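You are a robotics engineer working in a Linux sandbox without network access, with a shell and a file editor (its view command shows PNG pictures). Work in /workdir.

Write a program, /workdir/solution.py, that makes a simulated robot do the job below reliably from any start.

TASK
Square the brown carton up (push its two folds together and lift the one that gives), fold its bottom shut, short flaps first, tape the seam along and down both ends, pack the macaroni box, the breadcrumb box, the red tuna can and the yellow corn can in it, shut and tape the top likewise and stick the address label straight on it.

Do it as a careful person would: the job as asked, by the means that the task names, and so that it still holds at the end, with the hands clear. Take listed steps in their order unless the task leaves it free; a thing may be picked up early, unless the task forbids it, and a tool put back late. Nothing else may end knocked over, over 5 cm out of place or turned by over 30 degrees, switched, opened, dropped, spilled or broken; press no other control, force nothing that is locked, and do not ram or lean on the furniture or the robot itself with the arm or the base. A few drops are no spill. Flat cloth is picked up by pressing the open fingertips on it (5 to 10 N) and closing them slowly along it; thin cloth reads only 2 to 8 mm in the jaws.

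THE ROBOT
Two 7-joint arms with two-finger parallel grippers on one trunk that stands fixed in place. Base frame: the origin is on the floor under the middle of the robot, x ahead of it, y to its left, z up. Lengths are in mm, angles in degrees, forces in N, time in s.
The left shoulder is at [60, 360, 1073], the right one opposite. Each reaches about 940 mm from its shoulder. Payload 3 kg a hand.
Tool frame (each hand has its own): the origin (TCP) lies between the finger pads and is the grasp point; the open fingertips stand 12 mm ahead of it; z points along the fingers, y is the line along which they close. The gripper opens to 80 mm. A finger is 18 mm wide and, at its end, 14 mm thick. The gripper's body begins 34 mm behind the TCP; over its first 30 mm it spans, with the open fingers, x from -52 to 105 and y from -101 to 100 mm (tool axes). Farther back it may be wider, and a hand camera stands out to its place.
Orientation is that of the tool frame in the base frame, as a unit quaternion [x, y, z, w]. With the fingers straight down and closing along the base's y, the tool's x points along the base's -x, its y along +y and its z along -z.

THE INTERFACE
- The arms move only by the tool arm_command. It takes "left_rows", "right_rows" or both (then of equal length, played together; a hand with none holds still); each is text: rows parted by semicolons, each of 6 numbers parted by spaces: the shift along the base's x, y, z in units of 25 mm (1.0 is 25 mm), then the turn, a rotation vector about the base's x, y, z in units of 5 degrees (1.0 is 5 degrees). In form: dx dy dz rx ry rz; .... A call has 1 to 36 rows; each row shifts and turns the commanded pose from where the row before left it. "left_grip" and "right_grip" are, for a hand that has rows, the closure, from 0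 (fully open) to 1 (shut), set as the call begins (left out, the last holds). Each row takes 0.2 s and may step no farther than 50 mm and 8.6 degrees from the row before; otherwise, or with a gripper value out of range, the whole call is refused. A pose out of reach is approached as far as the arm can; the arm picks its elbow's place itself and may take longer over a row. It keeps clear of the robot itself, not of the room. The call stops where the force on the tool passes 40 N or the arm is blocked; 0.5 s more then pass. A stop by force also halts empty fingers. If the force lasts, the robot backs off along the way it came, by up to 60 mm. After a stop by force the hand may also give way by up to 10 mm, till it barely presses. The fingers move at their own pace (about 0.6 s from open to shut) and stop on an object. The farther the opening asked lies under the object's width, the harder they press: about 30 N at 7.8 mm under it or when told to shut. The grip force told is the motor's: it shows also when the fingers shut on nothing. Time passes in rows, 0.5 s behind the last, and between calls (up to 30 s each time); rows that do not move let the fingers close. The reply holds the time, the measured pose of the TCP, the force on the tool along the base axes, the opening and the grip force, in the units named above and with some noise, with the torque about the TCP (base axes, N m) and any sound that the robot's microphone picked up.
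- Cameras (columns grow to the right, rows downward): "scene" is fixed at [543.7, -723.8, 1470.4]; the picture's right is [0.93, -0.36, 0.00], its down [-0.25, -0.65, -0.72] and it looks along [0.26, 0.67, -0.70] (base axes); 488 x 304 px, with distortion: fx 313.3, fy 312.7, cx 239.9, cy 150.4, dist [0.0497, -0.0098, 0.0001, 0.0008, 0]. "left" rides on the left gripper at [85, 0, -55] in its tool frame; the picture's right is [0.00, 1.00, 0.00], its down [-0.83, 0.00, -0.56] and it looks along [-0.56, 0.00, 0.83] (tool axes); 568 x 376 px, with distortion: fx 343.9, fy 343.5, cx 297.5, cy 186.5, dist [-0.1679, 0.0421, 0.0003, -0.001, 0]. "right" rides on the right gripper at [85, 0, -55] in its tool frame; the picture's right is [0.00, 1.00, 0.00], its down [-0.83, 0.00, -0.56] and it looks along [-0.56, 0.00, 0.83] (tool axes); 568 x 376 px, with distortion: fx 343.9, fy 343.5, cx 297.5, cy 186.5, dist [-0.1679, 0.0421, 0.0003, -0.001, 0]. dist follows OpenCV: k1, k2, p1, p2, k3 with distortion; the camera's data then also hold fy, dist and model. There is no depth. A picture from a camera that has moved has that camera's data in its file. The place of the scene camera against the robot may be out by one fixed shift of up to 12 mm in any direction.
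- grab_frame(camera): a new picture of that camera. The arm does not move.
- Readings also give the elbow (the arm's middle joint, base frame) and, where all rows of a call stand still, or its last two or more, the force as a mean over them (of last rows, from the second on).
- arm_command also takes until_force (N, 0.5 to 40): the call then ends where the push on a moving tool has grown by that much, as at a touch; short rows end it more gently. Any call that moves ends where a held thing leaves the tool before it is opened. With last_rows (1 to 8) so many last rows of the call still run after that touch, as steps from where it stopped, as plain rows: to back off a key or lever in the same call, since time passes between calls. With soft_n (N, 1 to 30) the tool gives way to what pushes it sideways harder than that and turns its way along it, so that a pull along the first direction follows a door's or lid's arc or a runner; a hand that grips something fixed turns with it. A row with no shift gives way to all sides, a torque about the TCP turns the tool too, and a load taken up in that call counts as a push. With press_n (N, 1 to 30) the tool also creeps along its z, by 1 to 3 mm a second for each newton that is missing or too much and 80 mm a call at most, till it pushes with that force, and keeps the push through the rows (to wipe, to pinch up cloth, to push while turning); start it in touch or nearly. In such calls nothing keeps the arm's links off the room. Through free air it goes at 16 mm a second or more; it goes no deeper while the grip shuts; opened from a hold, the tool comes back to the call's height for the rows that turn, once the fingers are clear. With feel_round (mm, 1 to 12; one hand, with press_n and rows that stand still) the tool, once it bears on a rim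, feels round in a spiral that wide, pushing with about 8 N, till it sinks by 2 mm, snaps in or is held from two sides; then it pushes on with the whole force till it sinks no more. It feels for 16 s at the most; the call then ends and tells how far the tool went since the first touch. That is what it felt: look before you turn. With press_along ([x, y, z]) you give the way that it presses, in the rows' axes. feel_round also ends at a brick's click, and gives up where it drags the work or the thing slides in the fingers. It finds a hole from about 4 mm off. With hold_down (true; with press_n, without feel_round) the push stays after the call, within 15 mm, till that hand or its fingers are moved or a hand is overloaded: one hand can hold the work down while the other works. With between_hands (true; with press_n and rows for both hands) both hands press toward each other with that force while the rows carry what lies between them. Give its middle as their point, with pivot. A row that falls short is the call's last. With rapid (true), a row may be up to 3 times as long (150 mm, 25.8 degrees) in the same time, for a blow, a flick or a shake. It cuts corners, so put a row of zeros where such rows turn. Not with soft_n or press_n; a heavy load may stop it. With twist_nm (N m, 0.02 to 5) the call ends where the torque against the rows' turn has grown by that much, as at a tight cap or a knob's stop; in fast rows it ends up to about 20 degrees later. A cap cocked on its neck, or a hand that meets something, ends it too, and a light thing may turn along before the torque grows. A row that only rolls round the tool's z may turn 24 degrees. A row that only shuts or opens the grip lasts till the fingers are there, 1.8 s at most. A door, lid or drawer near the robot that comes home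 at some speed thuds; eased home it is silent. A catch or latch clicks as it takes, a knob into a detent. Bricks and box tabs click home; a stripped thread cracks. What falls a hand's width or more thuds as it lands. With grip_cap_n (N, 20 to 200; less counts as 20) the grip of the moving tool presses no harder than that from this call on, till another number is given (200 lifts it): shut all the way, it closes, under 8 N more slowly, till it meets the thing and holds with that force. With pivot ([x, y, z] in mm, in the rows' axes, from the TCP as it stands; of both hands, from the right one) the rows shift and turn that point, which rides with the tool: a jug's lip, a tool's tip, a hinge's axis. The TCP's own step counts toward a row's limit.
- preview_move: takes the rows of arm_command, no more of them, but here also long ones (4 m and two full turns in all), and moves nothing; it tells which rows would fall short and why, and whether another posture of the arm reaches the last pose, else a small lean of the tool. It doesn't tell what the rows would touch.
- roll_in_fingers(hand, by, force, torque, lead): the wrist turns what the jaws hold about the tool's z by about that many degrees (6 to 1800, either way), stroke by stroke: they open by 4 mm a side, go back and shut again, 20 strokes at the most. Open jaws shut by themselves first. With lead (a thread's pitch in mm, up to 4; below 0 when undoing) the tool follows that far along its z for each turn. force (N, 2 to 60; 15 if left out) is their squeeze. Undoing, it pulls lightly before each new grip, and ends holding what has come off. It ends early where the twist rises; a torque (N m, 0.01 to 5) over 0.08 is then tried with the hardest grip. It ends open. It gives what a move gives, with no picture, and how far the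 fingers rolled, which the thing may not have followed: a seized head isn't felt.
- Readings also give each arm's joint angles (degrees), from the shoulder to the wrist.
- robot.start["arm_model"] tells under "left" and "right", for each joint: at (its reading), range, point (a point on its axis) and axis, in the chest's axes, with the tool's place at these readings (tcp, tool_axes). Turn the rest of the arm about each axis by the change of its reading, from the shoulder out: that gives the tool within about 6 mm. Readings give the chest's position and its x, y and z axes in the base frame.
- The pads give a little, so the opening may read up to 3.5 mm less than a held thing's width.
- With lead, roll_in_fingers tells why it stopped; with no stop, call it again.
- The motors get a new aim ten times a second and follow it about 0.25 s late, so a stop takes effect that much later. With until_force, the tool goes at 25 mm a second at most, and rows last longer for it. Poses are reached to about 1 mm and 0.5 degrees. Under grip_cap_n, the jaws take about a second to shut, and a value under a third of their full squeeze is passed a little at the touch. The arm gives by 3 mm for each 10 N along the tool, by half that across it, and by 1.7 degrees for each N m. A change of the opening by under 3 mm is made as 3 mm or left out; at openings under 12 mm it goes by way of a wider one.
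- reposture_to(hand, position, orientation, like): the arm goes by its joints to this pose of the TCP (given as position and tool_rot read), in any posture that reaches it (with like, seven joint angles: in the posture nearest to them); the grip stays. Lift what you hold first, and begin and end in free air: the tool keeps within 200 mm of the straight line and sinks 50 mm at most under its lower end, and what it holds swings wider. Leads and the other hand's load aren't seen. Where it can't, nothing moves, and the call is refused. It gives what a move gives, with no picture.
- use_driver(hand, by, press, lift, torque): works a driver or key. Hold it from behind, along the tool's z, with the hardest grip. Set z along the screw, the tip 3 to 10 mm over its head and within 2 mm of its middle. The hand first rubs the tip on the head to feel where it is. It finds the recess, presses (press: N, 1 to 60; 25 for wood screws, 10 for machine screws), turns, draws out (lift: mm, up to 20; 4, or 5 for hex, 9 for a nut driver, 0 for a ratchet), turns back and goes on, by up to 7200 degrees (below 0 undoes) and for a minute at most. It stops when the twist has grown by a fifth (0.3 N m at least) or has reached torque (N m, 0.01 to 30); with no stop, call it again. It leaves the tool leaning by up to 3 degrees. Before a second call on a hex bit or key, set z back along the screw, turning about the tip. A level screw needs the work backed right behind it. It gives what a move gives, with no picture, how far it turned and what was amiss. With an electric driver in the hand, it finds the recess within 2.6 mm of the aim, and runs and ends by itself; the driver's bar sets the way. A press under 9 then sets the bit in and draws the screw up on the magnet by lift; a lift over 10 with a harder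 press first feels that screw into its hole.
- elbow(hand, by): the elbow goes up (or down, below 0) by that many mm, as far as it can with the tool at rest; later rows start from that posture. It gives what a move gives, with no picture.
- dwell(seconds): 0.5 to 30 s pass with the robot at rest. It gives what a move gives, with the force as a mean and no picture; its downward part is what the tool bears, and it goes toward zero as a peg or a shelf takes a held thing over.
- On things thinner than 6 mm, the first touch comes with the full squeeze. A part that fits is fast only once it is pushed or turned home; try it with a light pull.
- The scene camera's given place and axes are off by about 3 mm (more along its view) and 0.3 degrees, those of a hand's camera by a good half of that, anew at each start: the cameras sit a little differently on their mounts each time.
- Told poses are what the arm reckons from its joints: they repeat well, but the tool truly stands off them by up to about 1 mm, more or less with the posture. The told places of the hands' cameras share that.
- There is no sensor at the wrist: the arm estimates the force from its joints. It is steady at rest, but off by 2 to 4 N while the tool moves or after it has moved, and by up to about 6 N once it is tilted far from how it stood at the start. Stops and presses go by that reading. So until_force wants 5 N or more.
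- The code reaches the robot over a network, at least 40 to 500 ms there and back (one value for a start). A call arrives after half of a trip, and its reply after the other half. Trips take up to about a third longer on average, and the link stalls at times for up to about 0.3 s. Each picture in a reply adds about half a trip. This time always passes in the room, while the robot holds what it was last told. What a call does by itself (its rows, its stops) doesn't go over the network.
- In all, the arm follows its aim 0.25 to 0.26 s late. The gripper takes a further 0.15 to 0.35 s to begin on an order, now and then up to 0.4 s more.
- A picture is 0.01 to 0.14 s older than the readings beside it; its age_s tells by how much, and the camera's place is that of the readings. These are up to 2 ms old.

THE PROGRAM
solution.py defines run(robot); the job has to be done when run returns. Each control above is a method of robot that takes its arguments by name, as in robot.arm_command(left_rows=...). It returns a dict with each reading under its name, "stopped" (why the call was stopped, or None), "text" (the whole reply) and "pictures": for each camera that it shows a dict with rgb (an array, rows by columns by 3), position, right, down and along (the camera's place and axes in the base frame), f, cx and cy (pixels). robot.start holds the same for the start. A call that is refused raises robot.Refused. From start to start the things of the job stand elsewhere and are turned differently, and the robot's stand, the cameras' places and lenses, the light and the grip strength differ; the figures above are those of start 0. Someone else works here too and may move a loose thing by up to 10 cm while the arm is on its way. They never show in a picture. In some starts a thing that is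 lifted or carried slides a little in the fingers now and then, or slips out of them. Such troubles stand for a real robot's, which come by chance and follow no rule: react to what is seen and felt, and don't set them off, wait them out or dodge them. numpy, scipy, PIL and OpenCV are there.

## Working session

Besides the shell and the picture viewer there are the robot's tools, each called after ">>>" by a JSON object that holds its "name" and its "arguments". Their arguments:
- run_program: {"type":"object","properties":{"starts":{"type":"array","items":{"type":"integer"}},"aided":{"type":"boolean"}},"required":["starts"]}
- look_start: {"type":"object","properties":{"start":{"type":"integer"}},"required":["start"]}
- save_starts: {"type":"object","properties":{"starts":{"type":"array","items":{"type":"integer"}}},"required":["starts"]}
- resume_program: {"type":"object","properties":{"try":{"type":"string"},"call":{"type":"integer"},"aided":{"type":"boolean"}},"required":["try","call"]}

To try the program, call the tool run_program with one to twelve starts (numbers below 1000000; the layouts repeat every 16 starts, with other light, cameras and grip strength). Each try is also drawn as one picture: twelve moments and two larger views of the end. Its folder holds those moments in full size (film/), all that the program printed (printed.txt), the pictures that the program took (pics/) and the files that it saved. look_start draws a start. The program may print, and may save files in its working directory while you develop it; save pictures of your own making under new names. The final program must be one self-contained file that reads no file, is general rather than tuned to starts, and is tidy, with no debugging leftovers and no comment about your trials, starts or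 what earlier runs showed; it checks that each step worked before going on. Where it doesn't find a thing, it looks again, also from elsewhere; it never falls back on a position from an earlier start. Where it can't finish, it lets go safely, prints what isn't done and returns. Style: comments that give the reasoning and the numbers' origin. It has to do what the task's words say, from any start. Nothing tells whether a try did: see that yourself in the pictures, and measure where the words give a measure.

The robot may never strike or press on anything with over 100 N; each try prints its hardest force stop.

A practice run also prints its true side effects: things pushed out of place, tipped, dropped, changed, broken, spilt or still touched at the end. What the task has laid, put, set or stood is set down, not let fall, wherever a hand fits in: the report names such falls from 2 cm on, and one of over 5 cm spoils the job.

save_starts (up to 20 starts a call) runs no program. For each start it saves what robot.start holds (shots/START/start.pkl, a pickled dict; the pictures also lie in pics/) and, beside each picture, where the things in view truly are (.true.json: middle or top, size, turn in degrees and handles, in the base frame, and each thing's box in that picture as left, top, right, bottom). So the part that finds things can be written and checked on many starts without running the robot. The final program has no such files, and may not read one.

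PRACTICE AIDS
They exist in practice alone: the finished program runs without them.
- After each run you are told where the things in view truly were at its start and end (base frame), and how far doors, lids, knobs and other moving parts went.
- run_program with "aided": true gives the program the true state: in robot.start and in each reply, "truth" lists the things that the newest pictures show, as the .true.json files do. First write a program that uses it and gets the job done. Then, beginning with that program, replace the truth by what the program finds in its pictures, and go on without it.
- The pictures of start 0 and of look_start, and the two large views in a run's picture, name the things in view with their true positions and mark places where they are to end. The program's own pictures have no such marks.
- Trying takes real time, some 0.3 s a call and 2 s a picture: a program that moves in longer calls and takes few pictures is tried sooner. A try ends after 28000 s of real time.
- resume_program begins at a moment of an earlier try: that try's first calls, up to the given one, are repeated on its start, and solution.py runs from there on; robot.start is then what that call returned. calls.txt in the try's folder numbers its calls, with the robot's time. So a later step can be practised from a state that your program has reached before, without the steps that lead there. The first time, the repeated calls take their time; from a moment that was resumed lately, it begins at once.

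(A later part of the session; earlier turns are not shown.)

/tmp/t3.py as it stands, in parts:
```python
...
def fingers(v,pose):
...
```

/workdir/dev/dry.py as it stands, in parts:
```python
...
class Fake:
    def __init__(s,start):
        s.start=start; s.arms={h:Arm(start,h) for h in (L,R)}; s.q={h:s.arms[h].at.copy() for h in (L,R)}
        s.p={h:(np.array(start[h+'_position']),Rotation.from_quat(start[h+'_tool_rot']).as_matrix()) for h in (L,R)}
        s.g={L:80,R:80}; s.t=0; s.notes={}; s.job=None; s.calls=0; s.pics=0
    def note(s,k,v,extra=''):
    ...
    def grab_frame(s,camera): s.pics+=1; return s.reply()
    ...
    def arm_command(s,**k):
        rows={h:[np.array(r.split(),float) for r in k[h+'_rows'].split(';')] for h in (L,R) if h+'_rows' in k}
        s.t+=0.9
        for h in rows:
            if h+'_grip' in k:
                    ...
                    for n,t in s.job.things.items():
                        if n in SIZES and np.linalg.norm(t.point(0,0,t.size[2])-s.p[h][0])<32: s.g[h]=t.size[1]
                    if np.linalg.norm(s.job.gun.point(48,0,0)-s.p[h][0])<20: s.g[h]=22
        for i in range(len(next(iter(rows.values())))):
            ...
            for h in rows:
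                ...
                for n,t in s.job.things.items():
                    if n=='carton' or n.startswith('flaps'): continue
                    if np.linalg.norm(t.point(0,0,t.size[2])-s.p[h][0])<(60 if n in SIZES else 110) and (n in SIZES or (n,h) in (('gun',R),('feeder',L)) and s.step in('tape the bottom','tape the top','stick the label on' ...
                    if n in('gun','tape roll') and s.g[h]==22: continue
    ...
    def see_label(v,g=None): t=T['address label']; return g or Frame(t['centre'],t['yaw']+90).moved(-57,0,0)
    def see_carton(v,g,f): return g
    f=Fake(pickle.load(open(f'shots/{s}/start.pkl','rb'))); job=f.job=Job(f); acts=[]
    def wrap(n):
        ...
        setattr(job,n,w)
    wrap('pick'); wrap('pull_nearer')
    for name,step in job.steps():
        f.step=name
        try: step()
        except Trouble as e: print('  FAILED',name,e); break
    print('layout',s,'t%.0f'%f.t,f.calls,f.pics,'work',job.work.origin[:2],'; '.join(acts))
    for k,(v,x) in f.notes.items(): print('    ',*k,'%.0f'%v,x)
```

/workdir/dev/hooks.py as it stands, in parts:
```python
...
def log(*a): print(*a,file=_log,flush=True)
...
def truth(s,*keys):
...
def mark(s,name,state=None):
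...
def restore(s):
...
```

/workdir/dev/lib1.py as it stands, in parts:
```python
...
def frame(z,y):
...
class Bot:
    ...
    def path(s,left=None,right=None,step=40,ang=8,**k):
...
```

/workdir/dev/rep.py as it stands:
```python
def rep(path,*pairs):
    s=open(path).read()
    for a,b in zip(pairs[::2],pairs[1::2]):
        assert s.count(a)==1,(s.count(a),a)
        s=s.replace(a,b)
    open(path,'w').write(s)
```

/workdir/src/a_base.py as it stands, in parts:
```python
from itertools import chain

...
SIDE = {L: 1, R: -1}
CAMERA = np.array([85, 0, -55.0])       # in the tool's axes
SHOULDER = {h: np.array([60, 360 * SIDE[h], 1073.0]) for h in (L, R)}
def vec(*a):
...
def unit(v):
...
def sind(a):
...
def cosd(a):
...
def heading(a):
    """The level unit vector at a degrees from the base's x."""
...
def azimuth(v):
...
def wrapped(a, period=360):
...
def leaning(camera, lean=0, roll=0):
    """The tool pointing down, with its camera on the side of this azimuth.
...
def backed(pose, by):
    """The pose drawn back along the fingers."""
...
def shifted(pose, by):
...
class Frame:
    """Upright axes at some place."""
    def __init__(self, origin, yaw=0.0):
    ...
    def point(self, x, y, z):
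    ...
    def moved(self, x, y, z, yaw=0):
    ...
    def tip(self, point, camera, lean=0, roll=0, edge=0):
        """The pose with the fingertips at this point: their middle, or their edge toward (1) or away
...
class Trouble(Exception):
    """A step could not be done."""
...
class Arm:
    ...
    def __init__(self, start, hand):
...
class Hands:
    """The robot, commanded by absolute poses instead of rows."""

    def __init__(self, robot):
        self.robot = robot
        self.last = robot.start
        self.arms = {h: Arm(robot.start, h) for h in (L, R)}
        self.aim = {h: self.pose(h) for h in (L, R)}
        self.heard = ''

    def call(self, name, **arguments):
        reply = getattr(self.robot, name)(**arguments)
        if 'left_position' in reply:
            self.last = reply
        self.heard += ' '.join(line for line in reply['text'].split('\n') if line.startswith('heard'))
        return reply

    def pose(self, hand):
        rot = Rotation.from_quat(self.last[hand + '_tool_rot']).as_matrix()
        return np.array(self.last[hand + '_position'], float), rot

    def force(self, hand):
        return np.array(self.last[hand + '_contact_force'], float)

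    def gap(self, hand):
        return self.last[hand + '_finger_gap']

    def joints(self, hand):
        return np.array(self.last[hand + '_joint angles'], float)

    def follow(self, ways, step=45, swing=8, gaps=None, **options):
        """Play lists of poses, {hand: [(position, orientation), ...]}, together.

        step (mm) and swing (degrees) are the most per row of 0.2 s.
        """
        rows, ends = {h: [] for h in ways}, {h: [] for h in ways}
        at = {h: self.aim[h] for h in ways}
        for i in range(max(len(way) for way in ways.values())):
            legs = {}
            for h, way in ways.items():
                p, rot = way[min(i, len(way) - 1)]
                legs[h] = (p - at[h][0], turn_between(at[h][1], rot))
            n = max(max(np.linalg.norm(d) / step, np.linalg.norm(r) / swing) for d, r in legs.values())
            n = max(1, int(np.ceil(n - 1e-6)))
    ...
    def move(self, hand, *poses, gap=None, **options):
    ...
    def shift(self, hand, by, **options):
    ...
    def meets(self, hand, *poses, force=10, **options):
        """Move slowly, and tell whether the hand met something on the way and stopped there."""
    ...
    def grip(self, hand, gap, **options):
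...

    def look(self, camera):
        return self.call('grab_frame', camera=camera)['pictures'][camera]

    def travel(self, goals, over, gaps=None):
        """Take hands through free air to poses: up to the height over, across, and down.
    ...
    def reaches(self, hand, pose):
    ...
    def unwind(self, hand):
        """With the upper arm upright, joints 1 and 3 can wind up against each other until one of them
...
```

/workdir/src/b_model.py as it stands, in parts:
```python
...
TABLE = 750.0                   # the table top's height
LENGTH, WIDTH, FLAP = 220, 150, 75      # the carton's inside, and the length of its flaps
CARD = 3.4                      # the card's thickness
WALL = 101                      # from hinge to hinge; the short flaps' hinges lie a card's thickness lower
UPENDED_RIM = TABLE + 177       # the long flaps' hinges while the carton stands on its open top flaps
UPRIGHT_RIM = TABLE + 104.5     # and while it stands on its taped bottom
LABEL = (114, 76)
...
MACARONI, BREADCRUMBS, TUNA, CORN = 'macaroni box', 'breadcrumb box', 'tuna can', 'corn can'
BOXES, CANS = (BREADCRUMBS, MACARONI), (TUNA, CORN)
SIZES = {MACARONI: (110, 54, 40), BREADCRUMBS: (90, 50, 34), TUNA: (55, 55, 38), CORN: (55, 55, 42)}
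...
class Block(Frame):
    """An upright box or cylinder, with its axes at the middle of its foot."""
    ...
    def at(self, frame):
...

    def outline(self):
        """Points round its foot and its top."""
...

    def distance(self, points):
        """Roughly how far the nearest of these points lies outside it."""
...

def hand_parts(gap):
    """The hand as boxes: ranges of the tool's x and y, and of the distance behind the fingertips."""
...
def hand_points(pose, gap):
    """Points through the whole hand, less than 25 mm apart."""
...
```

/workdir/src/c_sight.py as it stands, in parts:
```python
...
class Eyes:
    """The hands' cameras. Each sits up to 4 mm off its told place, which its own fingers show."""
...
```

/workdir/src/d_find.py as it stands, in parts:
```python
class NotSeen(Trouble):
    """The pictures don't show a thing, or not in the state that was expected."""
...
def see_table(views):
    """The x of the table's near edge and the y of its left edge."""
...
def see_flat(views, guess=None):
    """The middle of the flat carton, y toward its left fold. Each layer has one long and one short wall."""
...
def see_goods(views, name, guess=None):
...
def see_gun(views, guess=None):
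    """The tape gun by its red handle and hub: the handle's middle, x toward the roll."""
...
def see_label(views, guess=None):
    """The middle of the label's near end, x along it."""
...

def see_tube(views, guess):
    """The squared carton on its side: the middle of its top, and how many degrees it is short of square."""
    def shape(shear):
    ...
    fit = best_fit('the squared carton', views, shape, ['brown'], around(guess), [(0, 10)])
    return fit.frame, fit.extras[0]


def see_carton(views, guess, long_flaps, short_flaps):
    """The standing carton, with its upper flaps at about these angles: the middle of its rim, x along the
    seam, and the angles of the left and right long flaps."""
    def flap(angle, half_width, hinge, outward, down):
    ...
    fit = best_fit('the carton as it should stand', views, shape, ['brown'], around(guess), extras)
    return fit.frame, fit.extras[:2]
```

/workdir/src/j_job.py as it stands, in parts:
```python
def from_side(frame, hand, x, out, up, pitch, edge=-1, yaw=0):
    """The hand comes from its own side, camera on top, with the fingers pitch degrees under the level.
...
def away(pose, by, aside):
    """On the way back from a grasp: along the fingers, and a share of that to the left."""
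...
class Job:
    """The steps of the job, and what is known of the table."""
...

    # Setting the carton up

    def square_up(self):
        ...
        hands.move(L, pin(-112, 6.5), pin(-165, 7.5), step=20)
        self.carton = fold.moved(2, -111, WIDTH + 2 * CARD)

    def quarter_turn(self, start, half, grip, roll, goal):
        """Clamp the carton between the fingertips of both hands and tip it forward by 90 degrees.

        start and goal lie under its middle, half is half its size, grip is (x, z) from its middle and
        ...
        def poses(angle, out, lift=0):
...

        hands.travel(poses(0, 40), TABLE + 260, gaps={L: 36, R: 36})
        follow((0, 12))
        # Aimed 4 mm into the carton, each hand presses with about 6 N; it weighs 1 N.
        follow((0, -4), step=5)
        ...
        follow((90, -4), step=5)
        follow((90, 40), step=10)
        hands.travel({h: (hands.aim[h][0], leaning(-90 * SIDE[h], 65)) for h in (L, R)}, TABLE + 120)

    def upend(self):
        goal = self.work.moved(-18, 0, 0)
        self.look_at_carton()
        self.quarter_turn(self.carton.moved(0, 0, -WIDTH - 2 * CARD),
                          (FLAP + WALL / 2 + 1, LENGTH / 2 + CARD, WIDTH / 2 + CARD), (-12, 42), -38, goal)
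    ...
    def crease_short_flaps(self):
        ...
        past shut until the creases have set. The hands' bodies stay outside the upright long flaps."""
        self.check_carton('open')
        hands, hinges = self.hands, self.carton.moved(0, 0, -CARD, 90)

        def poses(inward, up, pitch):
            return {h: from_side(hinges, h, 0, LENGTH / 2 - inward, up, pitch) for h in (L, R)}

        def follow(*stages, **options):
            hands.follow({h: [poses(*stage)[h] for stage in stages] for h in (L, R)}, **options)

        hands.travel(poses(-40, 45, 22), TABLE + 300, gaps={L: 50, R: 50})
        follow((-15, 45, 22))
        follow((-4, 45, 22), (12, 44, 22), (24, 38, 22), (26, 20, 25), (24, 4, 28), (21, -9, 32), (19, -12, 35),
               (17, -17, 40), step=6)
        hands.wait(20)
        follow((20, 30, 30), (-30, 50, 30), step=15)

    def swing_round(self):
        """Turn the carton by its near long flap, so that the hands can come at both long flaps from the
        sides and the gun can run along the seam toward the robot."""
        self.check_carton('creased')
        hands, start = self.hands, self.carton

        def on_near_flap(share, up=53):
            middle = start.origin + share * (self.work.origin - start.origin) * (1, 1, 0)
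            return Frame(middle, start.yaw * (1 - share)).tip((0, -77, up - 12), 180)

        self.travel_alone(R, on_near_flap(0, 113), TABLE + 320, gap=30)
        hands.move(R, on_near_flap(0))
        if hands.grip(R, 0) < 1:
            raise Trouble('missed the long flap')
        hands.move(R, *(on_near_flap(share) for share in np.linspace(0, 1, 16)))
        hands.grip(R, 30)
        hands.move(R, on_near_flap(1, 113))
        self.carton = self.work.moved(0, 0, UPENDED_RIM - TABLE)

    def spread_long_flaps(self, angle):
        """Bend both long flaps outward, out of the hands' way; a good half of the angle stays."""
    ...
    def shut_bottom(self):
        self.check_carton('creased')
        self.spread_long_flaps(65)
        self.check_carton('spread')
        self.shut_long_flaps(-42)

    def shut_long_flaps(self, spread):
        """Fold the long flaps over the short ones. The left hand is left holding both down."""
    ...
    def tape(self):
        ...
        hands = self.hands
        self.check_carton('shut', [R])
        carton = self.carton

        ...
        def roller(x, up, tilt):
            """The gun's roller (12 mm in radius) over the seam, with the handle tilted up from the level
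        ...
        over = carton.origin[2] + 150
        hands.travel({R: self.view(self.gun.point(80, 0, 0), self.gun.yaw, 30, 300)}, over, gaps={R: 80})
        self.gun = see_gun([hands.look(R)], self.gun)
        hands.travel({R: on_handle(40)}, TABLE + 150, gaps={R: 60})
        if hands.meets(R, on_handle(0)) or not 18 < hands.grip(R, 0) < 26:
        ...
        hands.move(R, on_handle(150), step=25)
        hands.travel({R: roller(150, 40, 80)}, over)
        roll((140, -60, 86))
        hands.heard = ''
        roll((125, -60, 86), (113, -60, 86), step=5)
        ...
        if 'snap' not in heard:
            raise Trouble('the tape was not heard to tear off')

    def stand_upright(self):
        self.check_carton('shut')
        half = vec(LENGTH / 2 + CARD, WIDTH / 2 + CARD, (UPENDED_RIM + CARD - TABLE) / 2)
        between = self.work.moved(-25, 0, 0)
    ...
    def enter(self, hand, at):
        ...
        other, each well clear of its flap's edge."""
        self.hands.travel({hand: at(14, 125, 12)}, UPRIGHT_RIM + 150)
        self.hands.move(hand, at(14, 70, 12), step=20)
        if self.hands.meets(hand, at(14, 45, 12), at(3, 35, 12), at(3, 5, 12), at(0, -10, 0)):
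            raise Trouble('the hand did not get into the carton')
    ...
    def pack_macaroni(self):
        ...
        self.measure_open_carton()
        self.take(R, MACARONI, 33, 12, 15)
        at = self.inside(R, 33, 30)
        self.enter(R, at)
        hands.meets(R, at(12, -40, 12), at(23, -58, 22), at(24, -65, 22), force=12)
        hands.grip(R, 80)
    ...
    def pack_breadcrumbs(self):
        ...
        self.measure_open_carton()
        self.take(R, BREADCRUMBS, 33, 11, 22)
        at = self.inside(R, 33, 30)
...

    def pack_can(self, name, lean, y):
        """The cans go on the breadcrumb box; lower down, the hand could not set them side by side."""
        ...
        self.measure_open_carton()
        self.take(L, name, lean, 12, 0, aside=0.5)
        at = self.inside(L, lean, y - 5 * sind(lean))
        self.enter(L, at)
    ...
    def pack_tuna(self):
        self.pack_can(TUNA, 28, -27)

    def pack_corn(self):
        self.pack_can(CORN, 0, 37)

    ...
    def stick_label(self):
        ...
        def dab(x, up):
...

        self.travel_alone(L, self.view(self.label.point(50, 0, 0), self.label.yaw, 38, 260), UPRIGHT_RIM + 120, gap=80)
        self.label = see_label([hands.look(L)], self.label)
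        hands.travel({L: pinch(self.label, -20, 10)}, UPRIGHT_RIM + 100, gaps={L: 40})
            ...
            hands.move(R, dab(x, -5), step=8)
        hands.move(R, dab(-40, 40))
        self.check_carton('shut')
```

View /tmp/m.png

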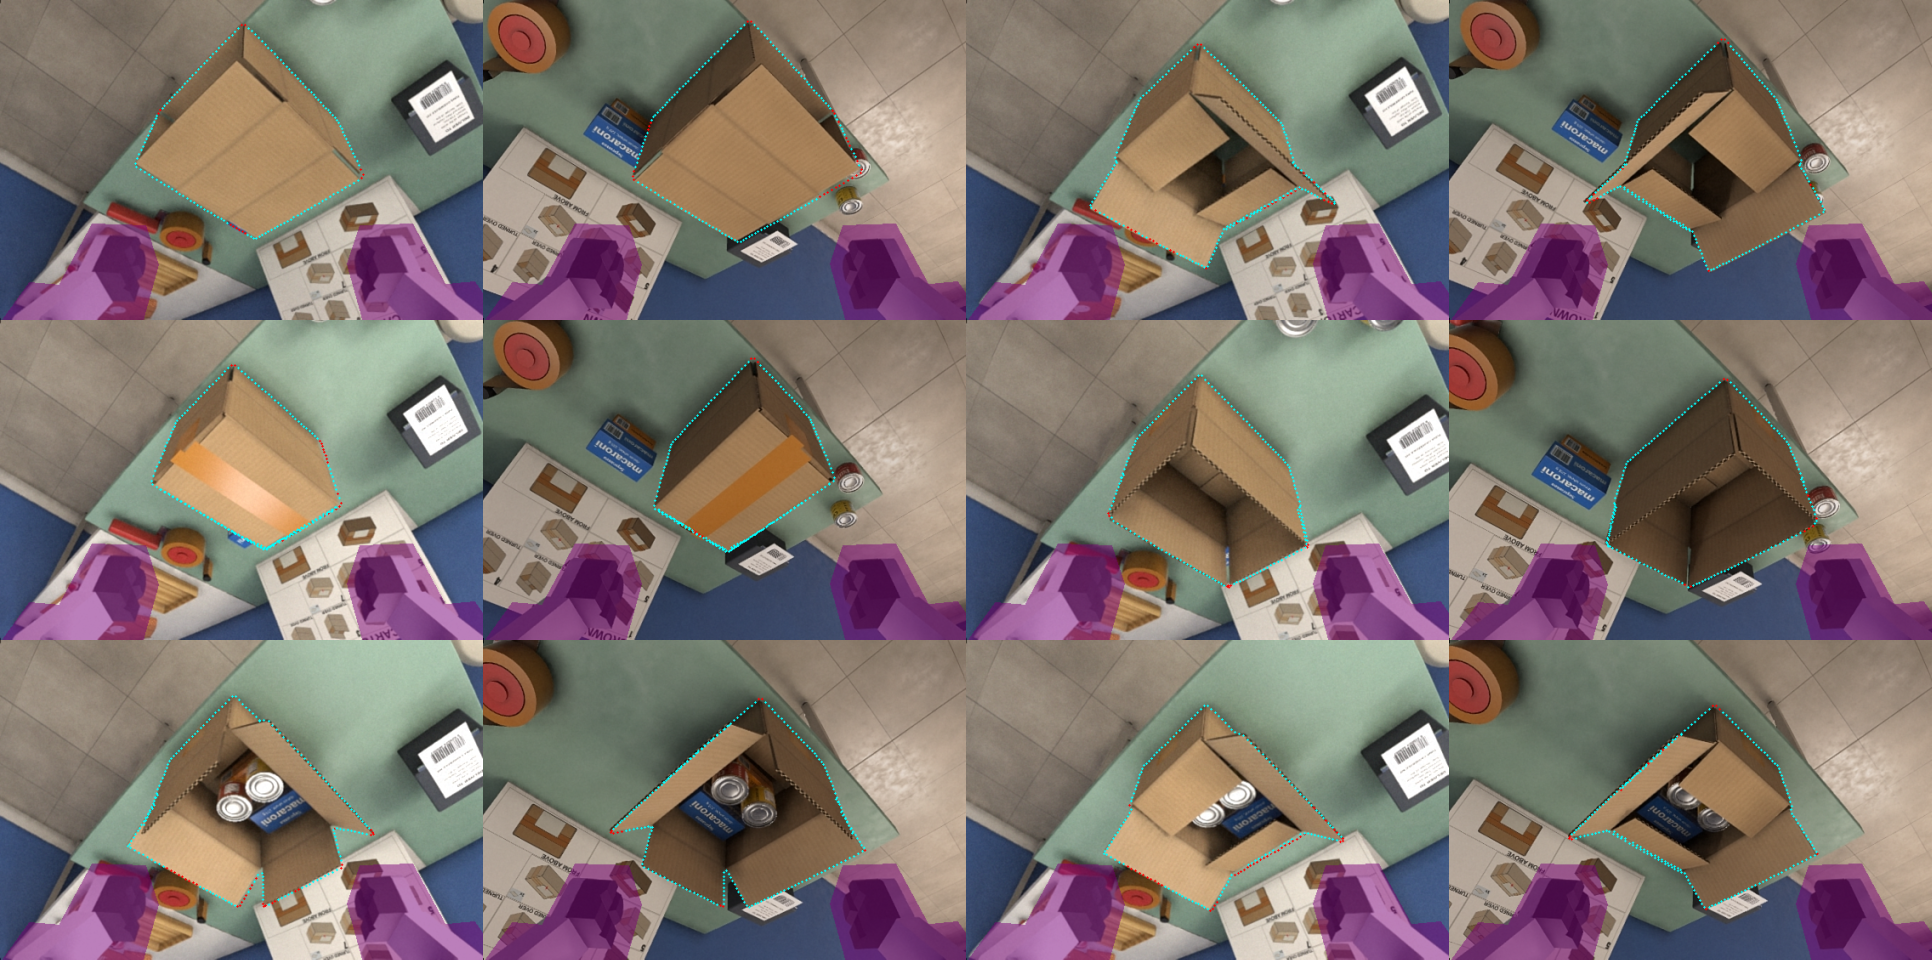

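```bash
cd /workdir && cp -r src /tmp/src_old && python3 - <<'EOF'
import sys; sys.path.insert(0,'dev')
from rep import rep
s=open('src/j_job.py').read()
a=s.index('    def __init__(self, robot):'); b=s.index('    # Setting the carton up')
s=s[:a]+'''    def __init__(self, robot):
        self.hands, self.eyes = Hands(robot), Eyes()
        self.things = {}            # Blocks by name: the goods, and what else a hand has to keep off
        self.packed = []
        self.near_edge = self.left_edge = None
        self.flat = None            # the middle of the flat carton
        self.work = None            # where the carton is worked on: the middle of its foot
        self.carton = None          # the squared carton: the middle of its rim, x along the seam
        self.gun = self.label = None

    def steps(self):
        return [('make room for the carton', self.make_room),
                ('square the carton up', self.square_up),
                ('stand it bottom up', self.upend),
                ('fold the short bottom flaps', self.crease_short_flaps),
                ('turn its seam toward the robot', self.swing_round),
                ('shut the bottom', self.shut_bottom),
                ('tape the bottom', self.tape),
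                ('stand it upright', self.stand_upright),
                ('open its top wide', self.open_top),
                ('pack the macaroni box', self.pack_macaroni),
                ('pack the breadcrumb box', self.pack_breadcrumbs),
                ('pack the tuna can', self.pack_tuna),
                ('pack the corn can', self.pack_corn),
                ('shut the top', self.shut_top),
                ('tape the top', self.tape),
                ('stick the label on', self.stick_label)]

    # Looking

    def look(self, hand):
        return self.eyes.view(self.hands.call('grab_frame', camera=hand), hand)

    def view(self, hand, target, along, tilt, distance):
        """The pose from which the hand's camera looks at the target, along an azimuth and tilted from
        straight down, or more if the arm needs that. The camera is set at 34 degrees to the fingers."""
        for tilt in range(tilt, tilt + 25, 6):
            rot = leaning(along + 180, 34 - tilt)
            pose = target - distance * (heading(along) * sind(tilt) - Z * cosd(tilt)) - rot @ CAMERA, rot
            if self.hands.reaches(hand, pose):
                break
        return pose

    def from_above(self, see, *known, which=(L, R)):
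        """What see makes of pictures from high over the table, taken from more places until it is sure."""
        views = []
        places = [{L: (500, 90), R: (590, -380)}, {L: (620, 0), R: (500, -480)}, {L: (560, 280), R: (600, -180)}]
        for place in places:
            self.hands.travel({h: (vec(*place[h], 1130), leaning(180)) for h in which}, 1130, gaps={h: 80 for h in which})
            views += [self.look(h) for h in which]
            try:
                return see(views, *known)
            except NotSeen:
                if place is places[-1]:
                    raise

    def take_stock(self, views):
        """Find all that lies on the table beside the flat carton."""
        if not self.work:
            self.near_edge, self.left_edge = see_table(views)
        self.set_flat(see_flat(views, self.flat))
        for name in SIZES:
            self.things[name] = see_goods(views, name, self.things.get(name))
        self.gun, self.label = see_gun(views, self.gun), see_label(views, self.label)
        self.things['gun'] = Block(self.gun.moved(93, -15, -29), (310, 60, 58))
        self.things['tape roll'] = Block(self.gun.moved(126, 26, -29), (110, 110, 58), cylinder=True)
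        self.things['feeder'] = Block(self.label.moved(72, 0, -75), (145, 120, 76))

    def set_flat(self, flat):
        self.flat = flat
        self.things['carton'] = Block(flat, (2 * FLAP + WALL, LENGTH + WIDTH, 12))

    def look_at_carton(self, which=(L, R), along=45):
        target = self.carton.point(10, 0, -45)
        self.hands.travel({h: self.view(h, target, -along * SIDE[h], 40, 460) for h in which},
                          self.carton.origin[2] + 170, gaps={h: 80 for h in which})
        for hand in which:
            self.hands.unwind(hand)
        return [self.look(h) for h in which]

    def check_carton(self, long_flaps, short_flaps, which=(L, R)):
        """Measure where the carton stands, and make sure that its flaps stand at about these angles."""
        for along in (45, 30, 60):
            views = self.look_at_carton(which, along)
            try:
                self.carton = see_carton(views, self.carton, long_flaps, short_flaps)
                return views
            except NotSeen:
                if along == 60:
                    raise

    def park(self, hand):
        return vec(520, self.work.origin[1] + 340 * SIDE[hand], 1100), leaning(180)

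    def travel_alone(self, hand, pose, over, gap=None):
        """One hand goes to work while the other gets out of its way."""
        other = L if hand == R else R
        self.hands.travel({hand: pose, other: self.park(other)}, over, gaps=None if gap is None else {hand: gap})

    # Moving the goods

    def clearance(self, points, but, also=()):
        return min(thing.distance(points) for thing in [*also, *(t for name, t in self.things.items() if name not in but)])

    def fits(self, hand, pose, gap, but, aside=0, also=()):
        """Whether the hand gets down to this pose and away again, with a few mm to spare."""
        for p in (pose, away(pose, 30, aside), away(pose, 90, aside), shifted(away(pose, 90, aside), 50 * Z)):
            points = hand_points(p, gap)
            if points[:, 2].min() < TABLE + 2 or self.clearance(points, but, also) < 3:
                return False
        return self.hands.reaches(hand, shifted(pose, 3 * unit(pose[0] - SHOULDER[hand])))

    def still_there(self, hand, name):
        """Take a close look, since someone may have moved the thing while the hand was on its way."""
        thing = self.things[name]
        try:
            seen = self.things[name] = see_goods([self.look(hand)], name, thing)
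        except NotSeen:
            self.things[name] = self.from_above(see_goods, name, thing)
            return False
        return np.linalg.norm(seen.origin - thing.origin) < 8 and abs(seen.turned_from(thing)) < 8

    def pick(self, hand, name, choose, over, aside=0):
        """Take a thing. choose() gives the grasp for where it lies, as Block.grasp takes it."""
        hands = self.hands
        for _ in range(6):
            grasp = choose()
            thing = self.things[name]
            self.travel_alone(hand, away(thing.grasp(*grasp), 90, aside), over, gap=80)
            if not self.still_there(hand, name):
                continue
            grasp = (grasp[0] + self.things[name].turned_from(thing), *grasp[1:])
            pose = self.things[name].grasp(*grasp)
            hands.move(hand, away(pose, 35, aside), gap=thing.size[1] + 16)
            if not hands.meets(hand, pose) and -5 < hands.grip(hand, 0) - thing.size[1] < 12:
                hands.move(hand, shifted(pose, 8 * Z), shifted(away(pose, 80, aside), 8 * Z), step=20)
                self.look(hand)
                return grasp
            hands.grip(hand, 80)
            hands.move(hand, away(pose, 90, aside))
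        raise Trouble('could not take hold of the ' + name)

    def set_down(self, hand, name, thing, pose, over):
        hands = self.hands
        hands.travel({hand: shifted(pose, 25 * Z)}, over)
        hands.meets(hand, pose, force=7)
        hands.grip(hand, thing.size[1] + 14)
        hands.move(hand, backed(hands.aim[hand], 70), step=25)
        self.things[name] = thing

    def shift_goods(self, hand, name, spots):
        """Move a thing to the first of these places that the hand can take it to."""
        gap, depth = SIZES[name][1] + 16, SIZES[name][2] / 2 - 1
        plan = []

        def ways(thing, cameras):
            # Leaning and rolling add to the reach, but rolled pads lie askew on the thing.
            options = [(camera, lean, roll, depth) for camera in cameras for lean in (0, 12, 24, 35)
                       for roll in ((0,) if thing.cylinder else (0, -5, 5, -10, 10, -15, 15))]
            return sorted(options, key=lambda grasp: grasp[1] + 8 * abs(grasp[2]))

        def sides(thing):
            return (90, 120, 60, 150, 30, 180, 0, -30, 210) if thing.cylinder else (thing.yaw, thing.yaw + 180)

        def choose():
            for _ in range(4):
                thing = self.things[name]
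                for grasp in ways(thing, sides(thing)):
                    if self.fits(hand, thing.grasp(*grasp), gap, [name]):
                        for goal in map(thing.at, spots):
                            for camera in sides(goal):
                                pose = goal.grasp(camera, *grasp[1:])
                                if self.fits(hand, pose, gap, [name]):
                                    plan[:] = goal, pose
                                    return grasp
                self.pull_nearer(name, hand)
            raise Trouble('found no way to move the ' + name)

        self.pick(hand, name, choose, TABLE + 150)
        self.set_down(hand, name, *plan, TABLE + 150)

    def pull_nearer(self, name, to_hand):
        """Slide a thing that can't be gripped toward a shoulder, with the fingertips on its top: card
        holds to them better than to the table. Leaning by 45 degrees, the hand reaches farthest."""
        hands, thing = self.hands, self.things[name]

        def on_top(hand, lean, by, up=0):
            reach = Frame(thing.origin + by, azimuth(thing.origin - SHOULDER[hand]))
            return reach.tip((-4, 0, thing.size[2] + up), 0, lean, edge=-1)

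        moves = [heading(a) * length for a in range(0, 360, 15) for length in (20, 35, 50, 65)]
        moves = [by for by in moves if all(self.clearance(thing.outline() + by * t, [name]) > 8 for t in (0.6, 1))]
        moves.sort(key=lambda by: np.linalg.norm(thing.origin + by - SHOULDER[to_hand]))
        ways = ((hand, lean, by) for hand in (to_hand, L if to_hand == R else R) for lean in (45, 35, 20)
                if self.fits(hand, on_top(hand, lean, 0), 0, [name])
                for by in moves if self.fits(hand, on_top(hand, lean, by), 0, [name]))
        hand, lean, by = next(ways, (None,) * 3)
        if hand is None:
            raise Trouble('the %s is out of reach' % name)
        self.travel_alone(hand, backed(on_top(hand, lean, 0), 90), TABLE + 150, gap=80)
        if self.still_there(hand, name):
            thing = self.things[name]
            hands.move(hand, on_top(hand, lean, 0, 12), gap=0)
            # Aimed 3 mm too low, the arm presses with about 6 N.
            hands.move(hand, on_top(hand, lean, 0, -3), on_top(hand, lean, by, -3), step=6)
            hands.move(hand, on_top(hand, lean, by, 20), backed(on_top(hand, lean, by, 20), 70), step=25)
            hands.grip(hand, 80)
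            self.things[name] = thing.at(Frame(thing.origin + by, thing.yaw))
            self.still_there(hand, name)

    def make_room(self):
        """Bring the flat carton to where both hands reach all round it, and the goods to where they can
        still be taken once the carton stands in front of them. A fresh look decides each move."""
        self.from_above(self.take_stock)
        # The left fold stays put in squaring. Farther right, the left hand would not reach down into the
        # carton, or the right one not get past the gun. The flaps end just over the table's edge, where a
        # hand can get low.
        fold = max(self.flat.origin[1] + 185, self.things['tape roll'].outline()[:, 1].max() + 400, -70)
        self.work = Frame((self.near_edge + 120, fold - LENGTH / 2, TABLE))
        # Behind the right end of the flat carton there is room for one box only, so they are stacked.
        stack = [self.work.moved(160, y, 0, 90) for y in (-145, -155, -165)]
        for _ in range(14):
            cans = [name for name in CANS if not self.stands_well(name, self.things[name], 80)]
            beside = [self.things[name] for name in BOXES if self.things[name].origin[0] < stack[0].origin[0] - 10]
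            left = min([fold] + [box.outline()[:, 1].min() - 10 for box in beside if box.origin[1] > self.flat.origin[1]])
            goal = Frame((self.work.origin[0], left - 185, TABLE))
            lower, upper = (self.things[name] for name in BOXES)
            if cans:
                name = max(cans, key=lambda name: self.things[name].origin[1])
                self.shift_goods(L, name, self.can_spots(name))
            elif np.linalg.norm(self.flat.origin - goal.origin) > 6 or abs(self.flat.yaw) > 2.5:
                self.slide_flat(goal)
            elif np.linalg.norm(lower.origin - stack[1].origin) > 20:
                self.shift_goods(R, BREADCRUMBS, stack)
            elif upper.origin[2] < TABLE + 10:
                self.shift_goods(R, MACARONI, [lower.moved(0, 0, lower.size[2])])
            else:
                return
            self.from_above(self.take_stock)
        raise Trouble('the things would not stay in their places')

    def stands_well(self, name, can, room):
        """Whether a can is clear of the left fold and of the camera of the hand that pushes there, and
        can be taken for packing once the carton stands beside it."""
        x, y = can.origin[:2] - self.work.point(-8, LENGTH / 2, 0)[:2]
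        carton = open_carton(self.work.moved(0, 0, UPRIGHT_RIM - TABLE))
        return y > room and not (y < 155 and abs(x) < 52) and bool(self.packing_grasp(name, can, carton, 8))

    def can_spots(self, name):
        """Good places left of the carton, the best about 130 mm from its fold."""
        can, fold = self.things[name], self.work.origin[1] + LENGTH / 2
        spots = [Frame((x, y, TABLE)) for x in self.near_edge + np.arange(40, 220, 15)
                 for y in np.arange(self.left_edge - 33, fold + 60, -12)]
        spots.sort(key=lambda spot: 4 * abs(spot.origin[1] - fold - 130) + spot.origin[0])
        free = (spot for spot in spots if self.clearance(spot.point(0, 0, 20)[None], [name, 'carton']) > 68)
        return list(islice((spot for spot in free if self.stands_well(name, can.at(spot), 86)), 8))

    def slide_flat(self, goal):
        """Slide and turn the flat carton by two fingertips on its middle."""
        hands, flat = self.hands, self.flat
        self.travel_alone(R, self.view(R, flat.point(25, 0, 0), 0, 25, 370), TABLE + 150, gap=80)
        flat = see_flat([self.look(R)], flat)
        hands.travel({R: flat.tip((0, 0, 30), 180)}, TABLE + 100)
        if hands.meets(R, flat.tip((0, 0, 0), 180), force=6):
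            press = hands.aim[R][0][2] - 12 - TABLE - 5
            pulled = Frame((goal.origin[0], flat.origin[1], TABLE))
            hands.move(R, *(f.tip((0, 0, press), 180) for f in (flat, pulled, goal)), step=15, swing=3)
            self.set_flat(goal)
        hands.shift(R, 30 * Z)

'''+s[b:]
open('src/j_job.py','w').write(s)
rep('src/a_base.py','import chain','import chain, islice','''    def look(self, camera):
        return self.call('grab_frame', camera=camera)['pictures'][camera]

''','')
rep('src/b_model.py','''    def outline(self):''','''    def turned_from(self, other):
        return 0 if self.cylinder else wrapped(self.yaw - other.yaw, 180)

    def outline(self):''','''def hand_parts(gap):''','''def open_carton(rim):
    """The upright carton as Blocks, with its long flaps spread by 50 degrees."""
    return [Block(rim.moved(0, 0, -WALL - CARD), (LENGTH + 10, WIDTH + 8, WALL + FLAP)),
            *(Block(rim.moved(0, 0, up - 8), (LENGTH, WIDTH + 2.4 * up, 20)) for up in (15, 30, 45))]


def hand_parts(gap):''')
rep('src/d_find.py','''    """The standing carton, with its upper flaps at about these angles: the middle of its rim, x along the
    seam, and the angles of the left and right long flaps."""''','''    """The standing carton, with its upper flaps at about these angles: the middle of its rim, x along the
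    seam, and its shear in degrees."""''','''    return fit.frame, fit.extras[:2]
''','''    if abs(fit.extras[:2] - long_flaps).max() > (8 if long_flaps == 90 else 20):
        raise NotSeen('the long flaps stand at %.0f and %.0f degrees' % tuple(fit.extras[:2]))
    fit.frame.shear = fit.extras[4]
    return fit.frame
''','''def see_tube(views, guess):
    """The squared carton on its side: the middle of its top, and how many degrees it is short of square."""''','''def see_tube(views, guess):
    """The squared carton on its side: the middle of its top, and its shear in degrees short of square."""''','''    return fit.frame, fit.extras[0]
''','''    fit.frame.shear = fit.extras[0]
    return fit.frame
''')
rep('src/j_job.py',
'''        self.carton = fold.moved(2, -111, WIDTH + 2 * CARD)
''','''        self.carton = fold.moved(2, -111, WIDTH + 2 * CARD)
        self.carton = see_tube(self.look_at_carton(), self.carton)
        if abs(self.carton.shear) > 10:
            raise Trouble('it stands %.0f degrees out of square' % self.carton.shear)
''',
'''        hands.travel(poses(0, 40), TABLE + 260, gaps={L: 36, R: 36})
        follow((0, 12))
''','''        hands.travel(poses(0, 16), TABLE + 260, gaps={L: 36, R: 36})
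''',
'''        follow((90, 40), step=10)
''','''        follow((90, 14), (90, 14, 30), (90, 40, 50), step=15)
''',
'''        self.look_at_carton()
        self.quarter_turn(self.carton.moved(0, 0, -WIDTH''','''        self.quarter_turn(self.carton.moved(0, 0, -WIDTH''',
'''        self.check_carton('open')
        hands, hinges''','''        self.check_carton(0, 0)
        hands, hinges''',
'''        self.check_carton('creased')
        hands, start = self.hands, self.carton

        def on_near_flap(share, up=53):
            middle = start.origin + share * (self.work.origin - start.origin) * (1, 1, 0)
            return Frame(middle, start.yaw * (1 - share)).tip((0, -77, up - 12), 180)

        self.travel_alone(R, on_near_flap(0, 113), TABLE + 320, gap=30)
        hands.move(R, on_near_flap(0))
        if hands.grip(R, 0) < 1:
            raise Trouble('missed the long flap')
        hands.move(R, *(on_near_flap(share) for share in np.linspace(0, 1, 16)))
        hands.grip(R, 30)
        hands.move(R, on_near_flap(1, 113))
        self.carton = self.work.moved(0, 0, UPENDED_RIM - TABLE)
''','''        hands, goal = self.hands, self.work.moved(0, 0, UPENDED_RIM - TABLE)

        def on_near_flap(frame, x=0, up=41):
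            return frame.tip((x, -WIDTH / 2 - 2, up), 180)

        self.check_carton(0, 77)
        for _ in range(3):
            start = self.carton
            far = abs(start.yaw) > 4 or np.linalg.norm(start.origin - goal.origin) > 12
            if not far and abs(start.shear) < 1.2:
                return
            self.travel_alone(R, on_near_flap(start, up=101), TABLE + 320, gap=30)
            hands.move(R, on_near_flap(start))
            if hands.grip(R, 0) > 1:
                shares = np.linspace(0, 1, 16) if far else [0]
                way = [Frame(start.origin + t * (goal.origin - start.origin), start.yaw * (1 - t)) for t in shares]
                # The drag shears the carton by 2.6 degrees, until the short flaps meet the long walls; the
                # table holds the far wall while the near one is pushed square again.
                square = WIDTH * sind(2.6 if far else start.shear)
                hands.move(R, *map(on_near_flap, way))
                hands.move(R, on_near_flap(way[-1], square), step=3)
                self.carton = way[-1]
            hands.grip(R, 30)
            hands.shift(R, 60 * Z)
            self.check_carton(0, 77)
        if abs(self.carton.yaw) > 8:
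            raise Trouble('the carton did not follow the hand')
''',
'''        self.check_carton('creased')
        self.spread_long_flaps(65)
        self.check_carton('spread')
''','''        self.spread_long_flaps(65)
        self.check_carton(-33, 77)
''',
'''        self.check_carton('shut', [R])
''','''        self.check_carton(90, 90, [R])
''',
'''        hands.travel({R: self.view(self.gun.point(80, 0, 0), self.gun.yaw, 30, 300)}, over, gaps={R: 80})
        self.gun = see_gun([hands.look(R)], self.gun)
''','''        hands.travel({R: self.view(R, self.gun.point(70, 0, 0), self.gun.yaw, 30, 300)}, over, gaps={R: 80})
        self.gun = see_gun([self.look(R)], self.gun)
''',
'''        hands.travel({R: roller(150, 40, 80)}, over)
''','''        hands.travel({R: roller(150, 40, 80)}, over)
        self.look(R)
''',
'''            raise Trouble('the tape was not heard to tear off')
''','''            raise Trouble('the tape was not heard to tear off')
        self.travel_alone(R, self.view(R, carton.point(113, 0, -30), 200, 25, 330), over + 50, gap=80)
        self.look(R)
''',
'''        self.check_carton('shut')
        half''','''        self.check_carton(90, 90)
        half''',
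'''        self.check_carton('open')
        self.spread_long_flaps(85)

    def measure_open_carton(self):
        self.check_carton('wide')
        self.things['carton'] = Block(self.carton.moved(0, 0, -WALL - CARD), (LENGTH + 10, WIDTH + 8, WALL + FLAP))
        for up in (15, 30, 45):
            self.things['flaps %d' % up] = Block(self.carton.moved(0, 0, up - 8), (LENGTH, WIDTH + 2.4 * up, 20))

    def take(self, hand, name, lean, depth, along, aside=0):
        """Pick a thing up the way that it has to be held inside the carton."""
        def choose():
            thing = self.things[name]
            cameras = range(0, 360, 15) if thing.cylinder else (thing.yaw, thing.yaw + 180)
            for roll in (0, -4, 4, -8, 8):
                for camera in sorted(cameras, key=lambda camera: abs(wrapped(camera + 90 * SIDE[hand]))):
                    grasp = camera, lean, roll, depth, along
                    if self.fits(hand, thing.grasp(*grasp), SIZES[name][1] + 16, [name], aside):
                        return grasp
            raise Trouble('found no way to take the ' + name)

        self.pick(hand, name, choose, UPRIGHT_RIM + 150, aside)
        del self.things[name]
''','''        self.check_carton(0, 0)
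        self.spread_long_flaps(85)

    def measure_open_carton(self):
        self.check_carton(-45, 0)

    def packing_grasp(self, name, thing, carton, spare=0):
        """A grasp that holds the thing the way that it has to be held inside the carton, or None."""
        hand, lean, depth, along, aside = HOLDS[name]
        cameras = range(0, 360, 15) if thing.cylinder else (thing.yaw, thing.yaw + 180)
        for roll in (0,) if spare else (0, -4, 4, -8, 8):
            for camera in sorted(cameras, key=lambda camera: abs(wrapped(camera + 90 * SIDE[hand]))):
                grasp = camera, lean, roll, depth, along
                if self.fits(hand, thing.grasp(*grasp), thing.size[1] + 16 + spare, [name, 'carton'], aside, carton):
                    return grasp

    def take(self, name):
        def choose():
            grasp = self.packing_grasp(name, self.things[name], open_carton(self.carton))
            if not grasp:
                raise Trouble('found no way to take the ' + name)
            return grasp

        self.pick(HOLDS[name][0], name, choose, UPRIGHT_RIM + 150, HOLDS[name][-1])
        del self.things[name]
''',
'''        self.hands.travel({hand: at(14, 125, 12)}, UPRIGHT_RIM + 150)
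''','''        self.hands.travel({hand: at(14, 125, 12)}, UPRIGHT_RIM + 150)
        self.look(hand)
''',
"self.take(R, MACARONI, 33, 12, 15)","self.take(MACARONI)","at(23, -58, 22), at(24, -65, 22)","at(23, -56, 22)",
"self.take(R, BREADCRUMBS, 33, 11, 22)","self.take(BREADCRUMBS)",
'''    def pack_can(self, name, lean, y):''','''    def pack_can(self, name, y):''',
'''        self.take(L, name, lean, 12, 0, aside=0.5)
''','''        self.take(name)
        lean = HOLDS[name][1]
''',"pack_can(TUNA, 28, -27)","pack_can(TUNA, -27)","pack_can(CORN, 0, 37)","pack_can(CORN, 37)",
'''        self.check_carton('spread')
        self.shut_long_flaps(-57)''','''        self.check_carton(-45, 75)
        self.shut_long_flaps(-57)''',
'''        self.check_carton('shut')
        top =''','''        self.check_carton(90, 90)
        top =''',
'''self.view(self.label.point(50, 0, 0), self.label.yaw, 38, 260)''','''self.view(L, self.label.point(50, 0, 0), self.label.yaw, 38, 260)''',
"see_label([hands.look(L)], self.label)","see_label([self.look(L)], self.label)",
'''        hands.move(R, dab(-40, 40))
        self.check_carton('shut')''','''        hands.move(R, dab(-40, 40))
        views = self.check_carton(90, 90)
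        see_label(views, top.moved(-LABEL[0] / 2, 0, 0))''',
'''def from_side(''','''# How the goods are held for packing: the hand, its lean, the fingertips' depth under the top and distance
# from the middle, and how much the hand swerves to the left as it leaves.
HOLDS = {MACARONI: (R, 33, 12, 15, 0), BREADCRUMBS: (R, 33, 11, 22, 0), TUNA: (L, 28, 12, 0, 0.5), CORN: (L, 0, 12, 0, 0.5)}


def from_side(''')
EOF
cat > dev/stubs.py <<'EOF'

# ---- logging of sight against truth
TRUTH={}
def _tr(s):
    TRUTH.clear()
    for t in s.last.get('truth',[]): TRUTH[t['name']]=t
_look=Job.look
def _lk(j,cam):
    v=_look(j,cam)
    for t in j.hands.last.get('truth',[]): TRUTH[t['name']]=dict(t,n=j.hands.n)
    TRUTH['n']={'n':j.hands.n}
    truth(j.hands,'carton',' box',' can','gun','label')
    return v
Job.look=_lk
TN={MACARONI:'macaroni box',BREADCRUMBS:'breadcrumb box',TUNA:'red tuna can',CORN:'yellow corn can'}
def _t(n):
    t=TRUTH.get(n); return t if t and t['n']>=TRUTH['n']['n']-1 else None
def t_flat(views,guess=None):
    t=_t('brown carton'); return t and Frame((t['centre'][0],t['centre'][1],TABLE),t['yaw']+90).moved(0,-75,0)
def t_goods(views,name,guess=None):
    t=_t(TN[name]); return t and Frame(vec(*t['centre'])-Z*SIZES[name][2]/2,t['yaw'])
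def t_gun(views,guess=None):
    t=_t('red tape gun'); return t and Frame(t['handles'][0],t['yaw'])
def t_label(views,guess=None):
    t=_t('address label'); return t and Frame(t['centre'],t['yaw']+90).moved(-57,0,0)
def t_carton(views,guess,*a):
    t,b=_t('brown carton'),_t('brown carton back wall')
    return t and b and Frame((vec(*t['centre'])+b['centre'])/2*(1,1,0)+guess.origin*Z,t['yaw'])
t_tube=t_carton
_LAST=[None]; _bf=best_fit
def best_fit(*a,**k):
    _LAST[0]=_bf(*a,**k); return _LAST[0]
def _wrap(n):
    o=globals()['see_'+n]
    def w(views,*a):
        tag='SEE %s %s'%(n,a[0][:4] if n=='goods' else '')
        try: f=o(views,*a)
        except NotSeen as e: log(tag,'NOT',e); raise
        t=globals()['t_'+n](views,*a); l=_LAST[0]
        log(tag,f.origin,'y%.1f'%f.yaw,l.extras if len(l.extras) else '','q%.2f/%.2f/%d'%(l.edged,l.filled,l.points),'ERR %s %.1f'%(f.origin-t.origin,0 if getattr(f,'cylinder',0) else wrapped(f.yaw-t.yaw,180)) if t else '')
        return f
    globals()['see_'+n]=w
for _n in ('flat','goods','gun','label','carton','tube'): _wrap(_n)

def play(robot,until=None):
    import sys,types
    m=sys.modules['jobmod']=types.ModuleType('jobmod')
    for k in (Frame,Block,Eyes): k.__module__='jobmod'; setattr(m,k.__name__,k)
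    job=Job(robot); first=0
    if _CK:
        first,state=restore(job.hands); job.__dict__.update(_pk.loads(state))
    for i,(name,step) in enumerate(job.steps()):
        if i<first: continue
        log('STEP',i,name)
        try: step()
        except Exception as e:
            import traceback; log(traceback.format_exc()[-1200:]); print('FAILED',name,e)
            for c in (L,R,'scene'): robot.grab_frame(camera=c)
            break
        mark(job.hands,'s%d'%(i+1),(i+1,_pk.dumps({k:v for k,v in job.__dict__.items() if k!='hands'})))
        if i==until: break
    return job
EOF
python3 - <<'EOF'
import sys; sys.path.insert(0,'/workdir/dev')
from rep import rep
rep('/workdir/dev/dry.py',"    def see_carton(v,g,f): return g\n","    def see_carton(v,g,*f): g.shear=0; return g\n    see_tube=see_carton\n    Job.look=lambda j,h: j.hands.call('grab_frame',camera=h)\n",
"                    if n=='carton' or n.startswith('flaps'): continue\n","                    if n=='carton' or (n in SIZES and s.g[h]==t.size[1] and n==s.held): continue\n",
"s.g[h]=t.size[1]\n","s.g[h]=t.size[1]; s.held=n\n","s.calls=0;","s.held=None; s.calls=0;",
"    wrap('pick'); wrap('pull_nearer')\n","""    wrap('pick'); wrap('pull_nearer')
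    osl=job.slide_flat
    def sl(goal):
        a=job.flat; p=Frame((goal.origin[0],a.origin[1],TABLE)); d={}
        for u,v in ((a,p),(p,goal)):
            for t in np.linspace(0,1,8):
                B=job.things['carton'].at(Frame(u.origin+t*(v.origin-u.origin),u.yaw+t*(v.yaw-u.yaw)))
                for n,th in job.things.items():
                    if n!='carton': d[n]=min(d.get(n,99),B.distance(th.outline()))
        acts.append('slide %s y%.0f %s'%((goal.origin-a.origin)[:2],a.yaw,{n[:4]:int(x) for n,x in d.items() if x<6} or '')); osl(goal)
    job.slide_flat=sl
""")
EOF
(python3 dev/dry.py 0 1 2 3 4 5 6 7 > /tmp/d1.txt 2>&1 & python3 dev/dry.py 8 9 10 11 12 13 14 15 > /tmp/d2.txt 2>&1; wait); cat /tmp/d1.txt /tmp/d2.txt | sed 's/\. / /g; s/\.\]/]/g; s/  */ /g' | cut -c1-330
```

```text
layout 0 t798 326 70 work [ 668 -132] pick corn [180 0 0 20]; slide [-47 0] y-2 ; pull brea >[ 844 -326]; pick brea [-114 0 0 16]; pick maca [358 35 0 19]; pick maca [90 33 0 12 15]; pick brea [90 33 0 11 22]; pick tuna [270 28 0 12 0]; pick corn [270 0 0 12 0]
 make_room/from_above:764 IK right -12 [ 828 -277 1130] q[ 6 53 -0 30 0 96 96]
 square_up/square_up:1005 right near tape roll 3 [ 668 -408 775]
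 square_up/square_up:1007 right near tape roll 3 [ 668 -408 771]
 tape/travel_alone:813 IK right -162 [ 925 -80 1127] q[ 21 55 -10 30 8 90 -184]
 stand_upright/look_at_carton:790 IK right -155 [ 925 -80 1097] q[ 21 57 -11 30 9 89 -184]
 stick_label/look_at_carton:790 IK right -142 [ 925 -80 1025] q[ 21 62 -11 30 9 86 -184]
 FAILED make room for the carton found no way to move the corn can
layout 1 t63 45 14 work [ 668 -180] pick tuna [90 0 0 18]; pull corn >[685 15]; pull corn >[636 3]; pull corn >[646 20]; pull corn >[656 37]
 make_room/pull_nearer:920 IK left -2 [641 23 804] q[ 30 45 0 119 0 -29 -180]
 make_room/travel_alone:813 IK left -6 [586 55 870] q[ 30 29 0 136 0 -29 -180]
 make_room/pull_nearer:918 IK left -4 [614 39 845] q[ 30 36 0 129 0 -29 -180]
layout 2 t760 304 64 work [ 668 -138] slide [-41 0] y16 {'maca': 1}; pick brea [330 35 5 16]; pick maca [183 0 0 19]; pick maca [90 33 0 12 15]; pick brea [90 33 0 11 22]; pick tuna [270 28 0 12 0]; pick corn [180 0 0 12 0]
 make_room/from_above:764 IK right -19 [ 833 -327 1130] q[-19 60 42 30 -0 97 97]
 tape/travel_alone:813 IK right -160 [ 925 -86 1127] q[ 21 55 -10 30 8 90 -184]
 stand_upright/look_at_carton:790 IK right -154 [ 925 -86 1097] q[ 21 57 -11 30 9 89 -184]
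 stick_label/look_at_carton:790 IK right -140 [ 925 -86 1025] q[ 21 62 -11 30 9 86 -184]
Traceback (most recent call last):
 File "/workdir/dev/dry.py", line 102, in <module>
 try: step()
 ~~~~^^
 File "<string>", line 1026, in square_up
 File "<string>", line 793, in look_at_carton
 File "<string>", line 284, in unwind
 File "<string>", line 156, in call
AttributeError: 'Fake' object has no attribute 'reposture_to'
Traceback (most recent call last):
 File "/workdir/dev/dry.py", line 102, in <module>
 try: step()
 ~~~~^^
 File "<string>", line 1026, in square_up
 File "<string>", line 793, in look_at_carton
 File "<string>", line 284, in unwind
 File "<string>", line 156, in call
AttributeError: 'Fake' object has no attribute 'reposture_to'
```

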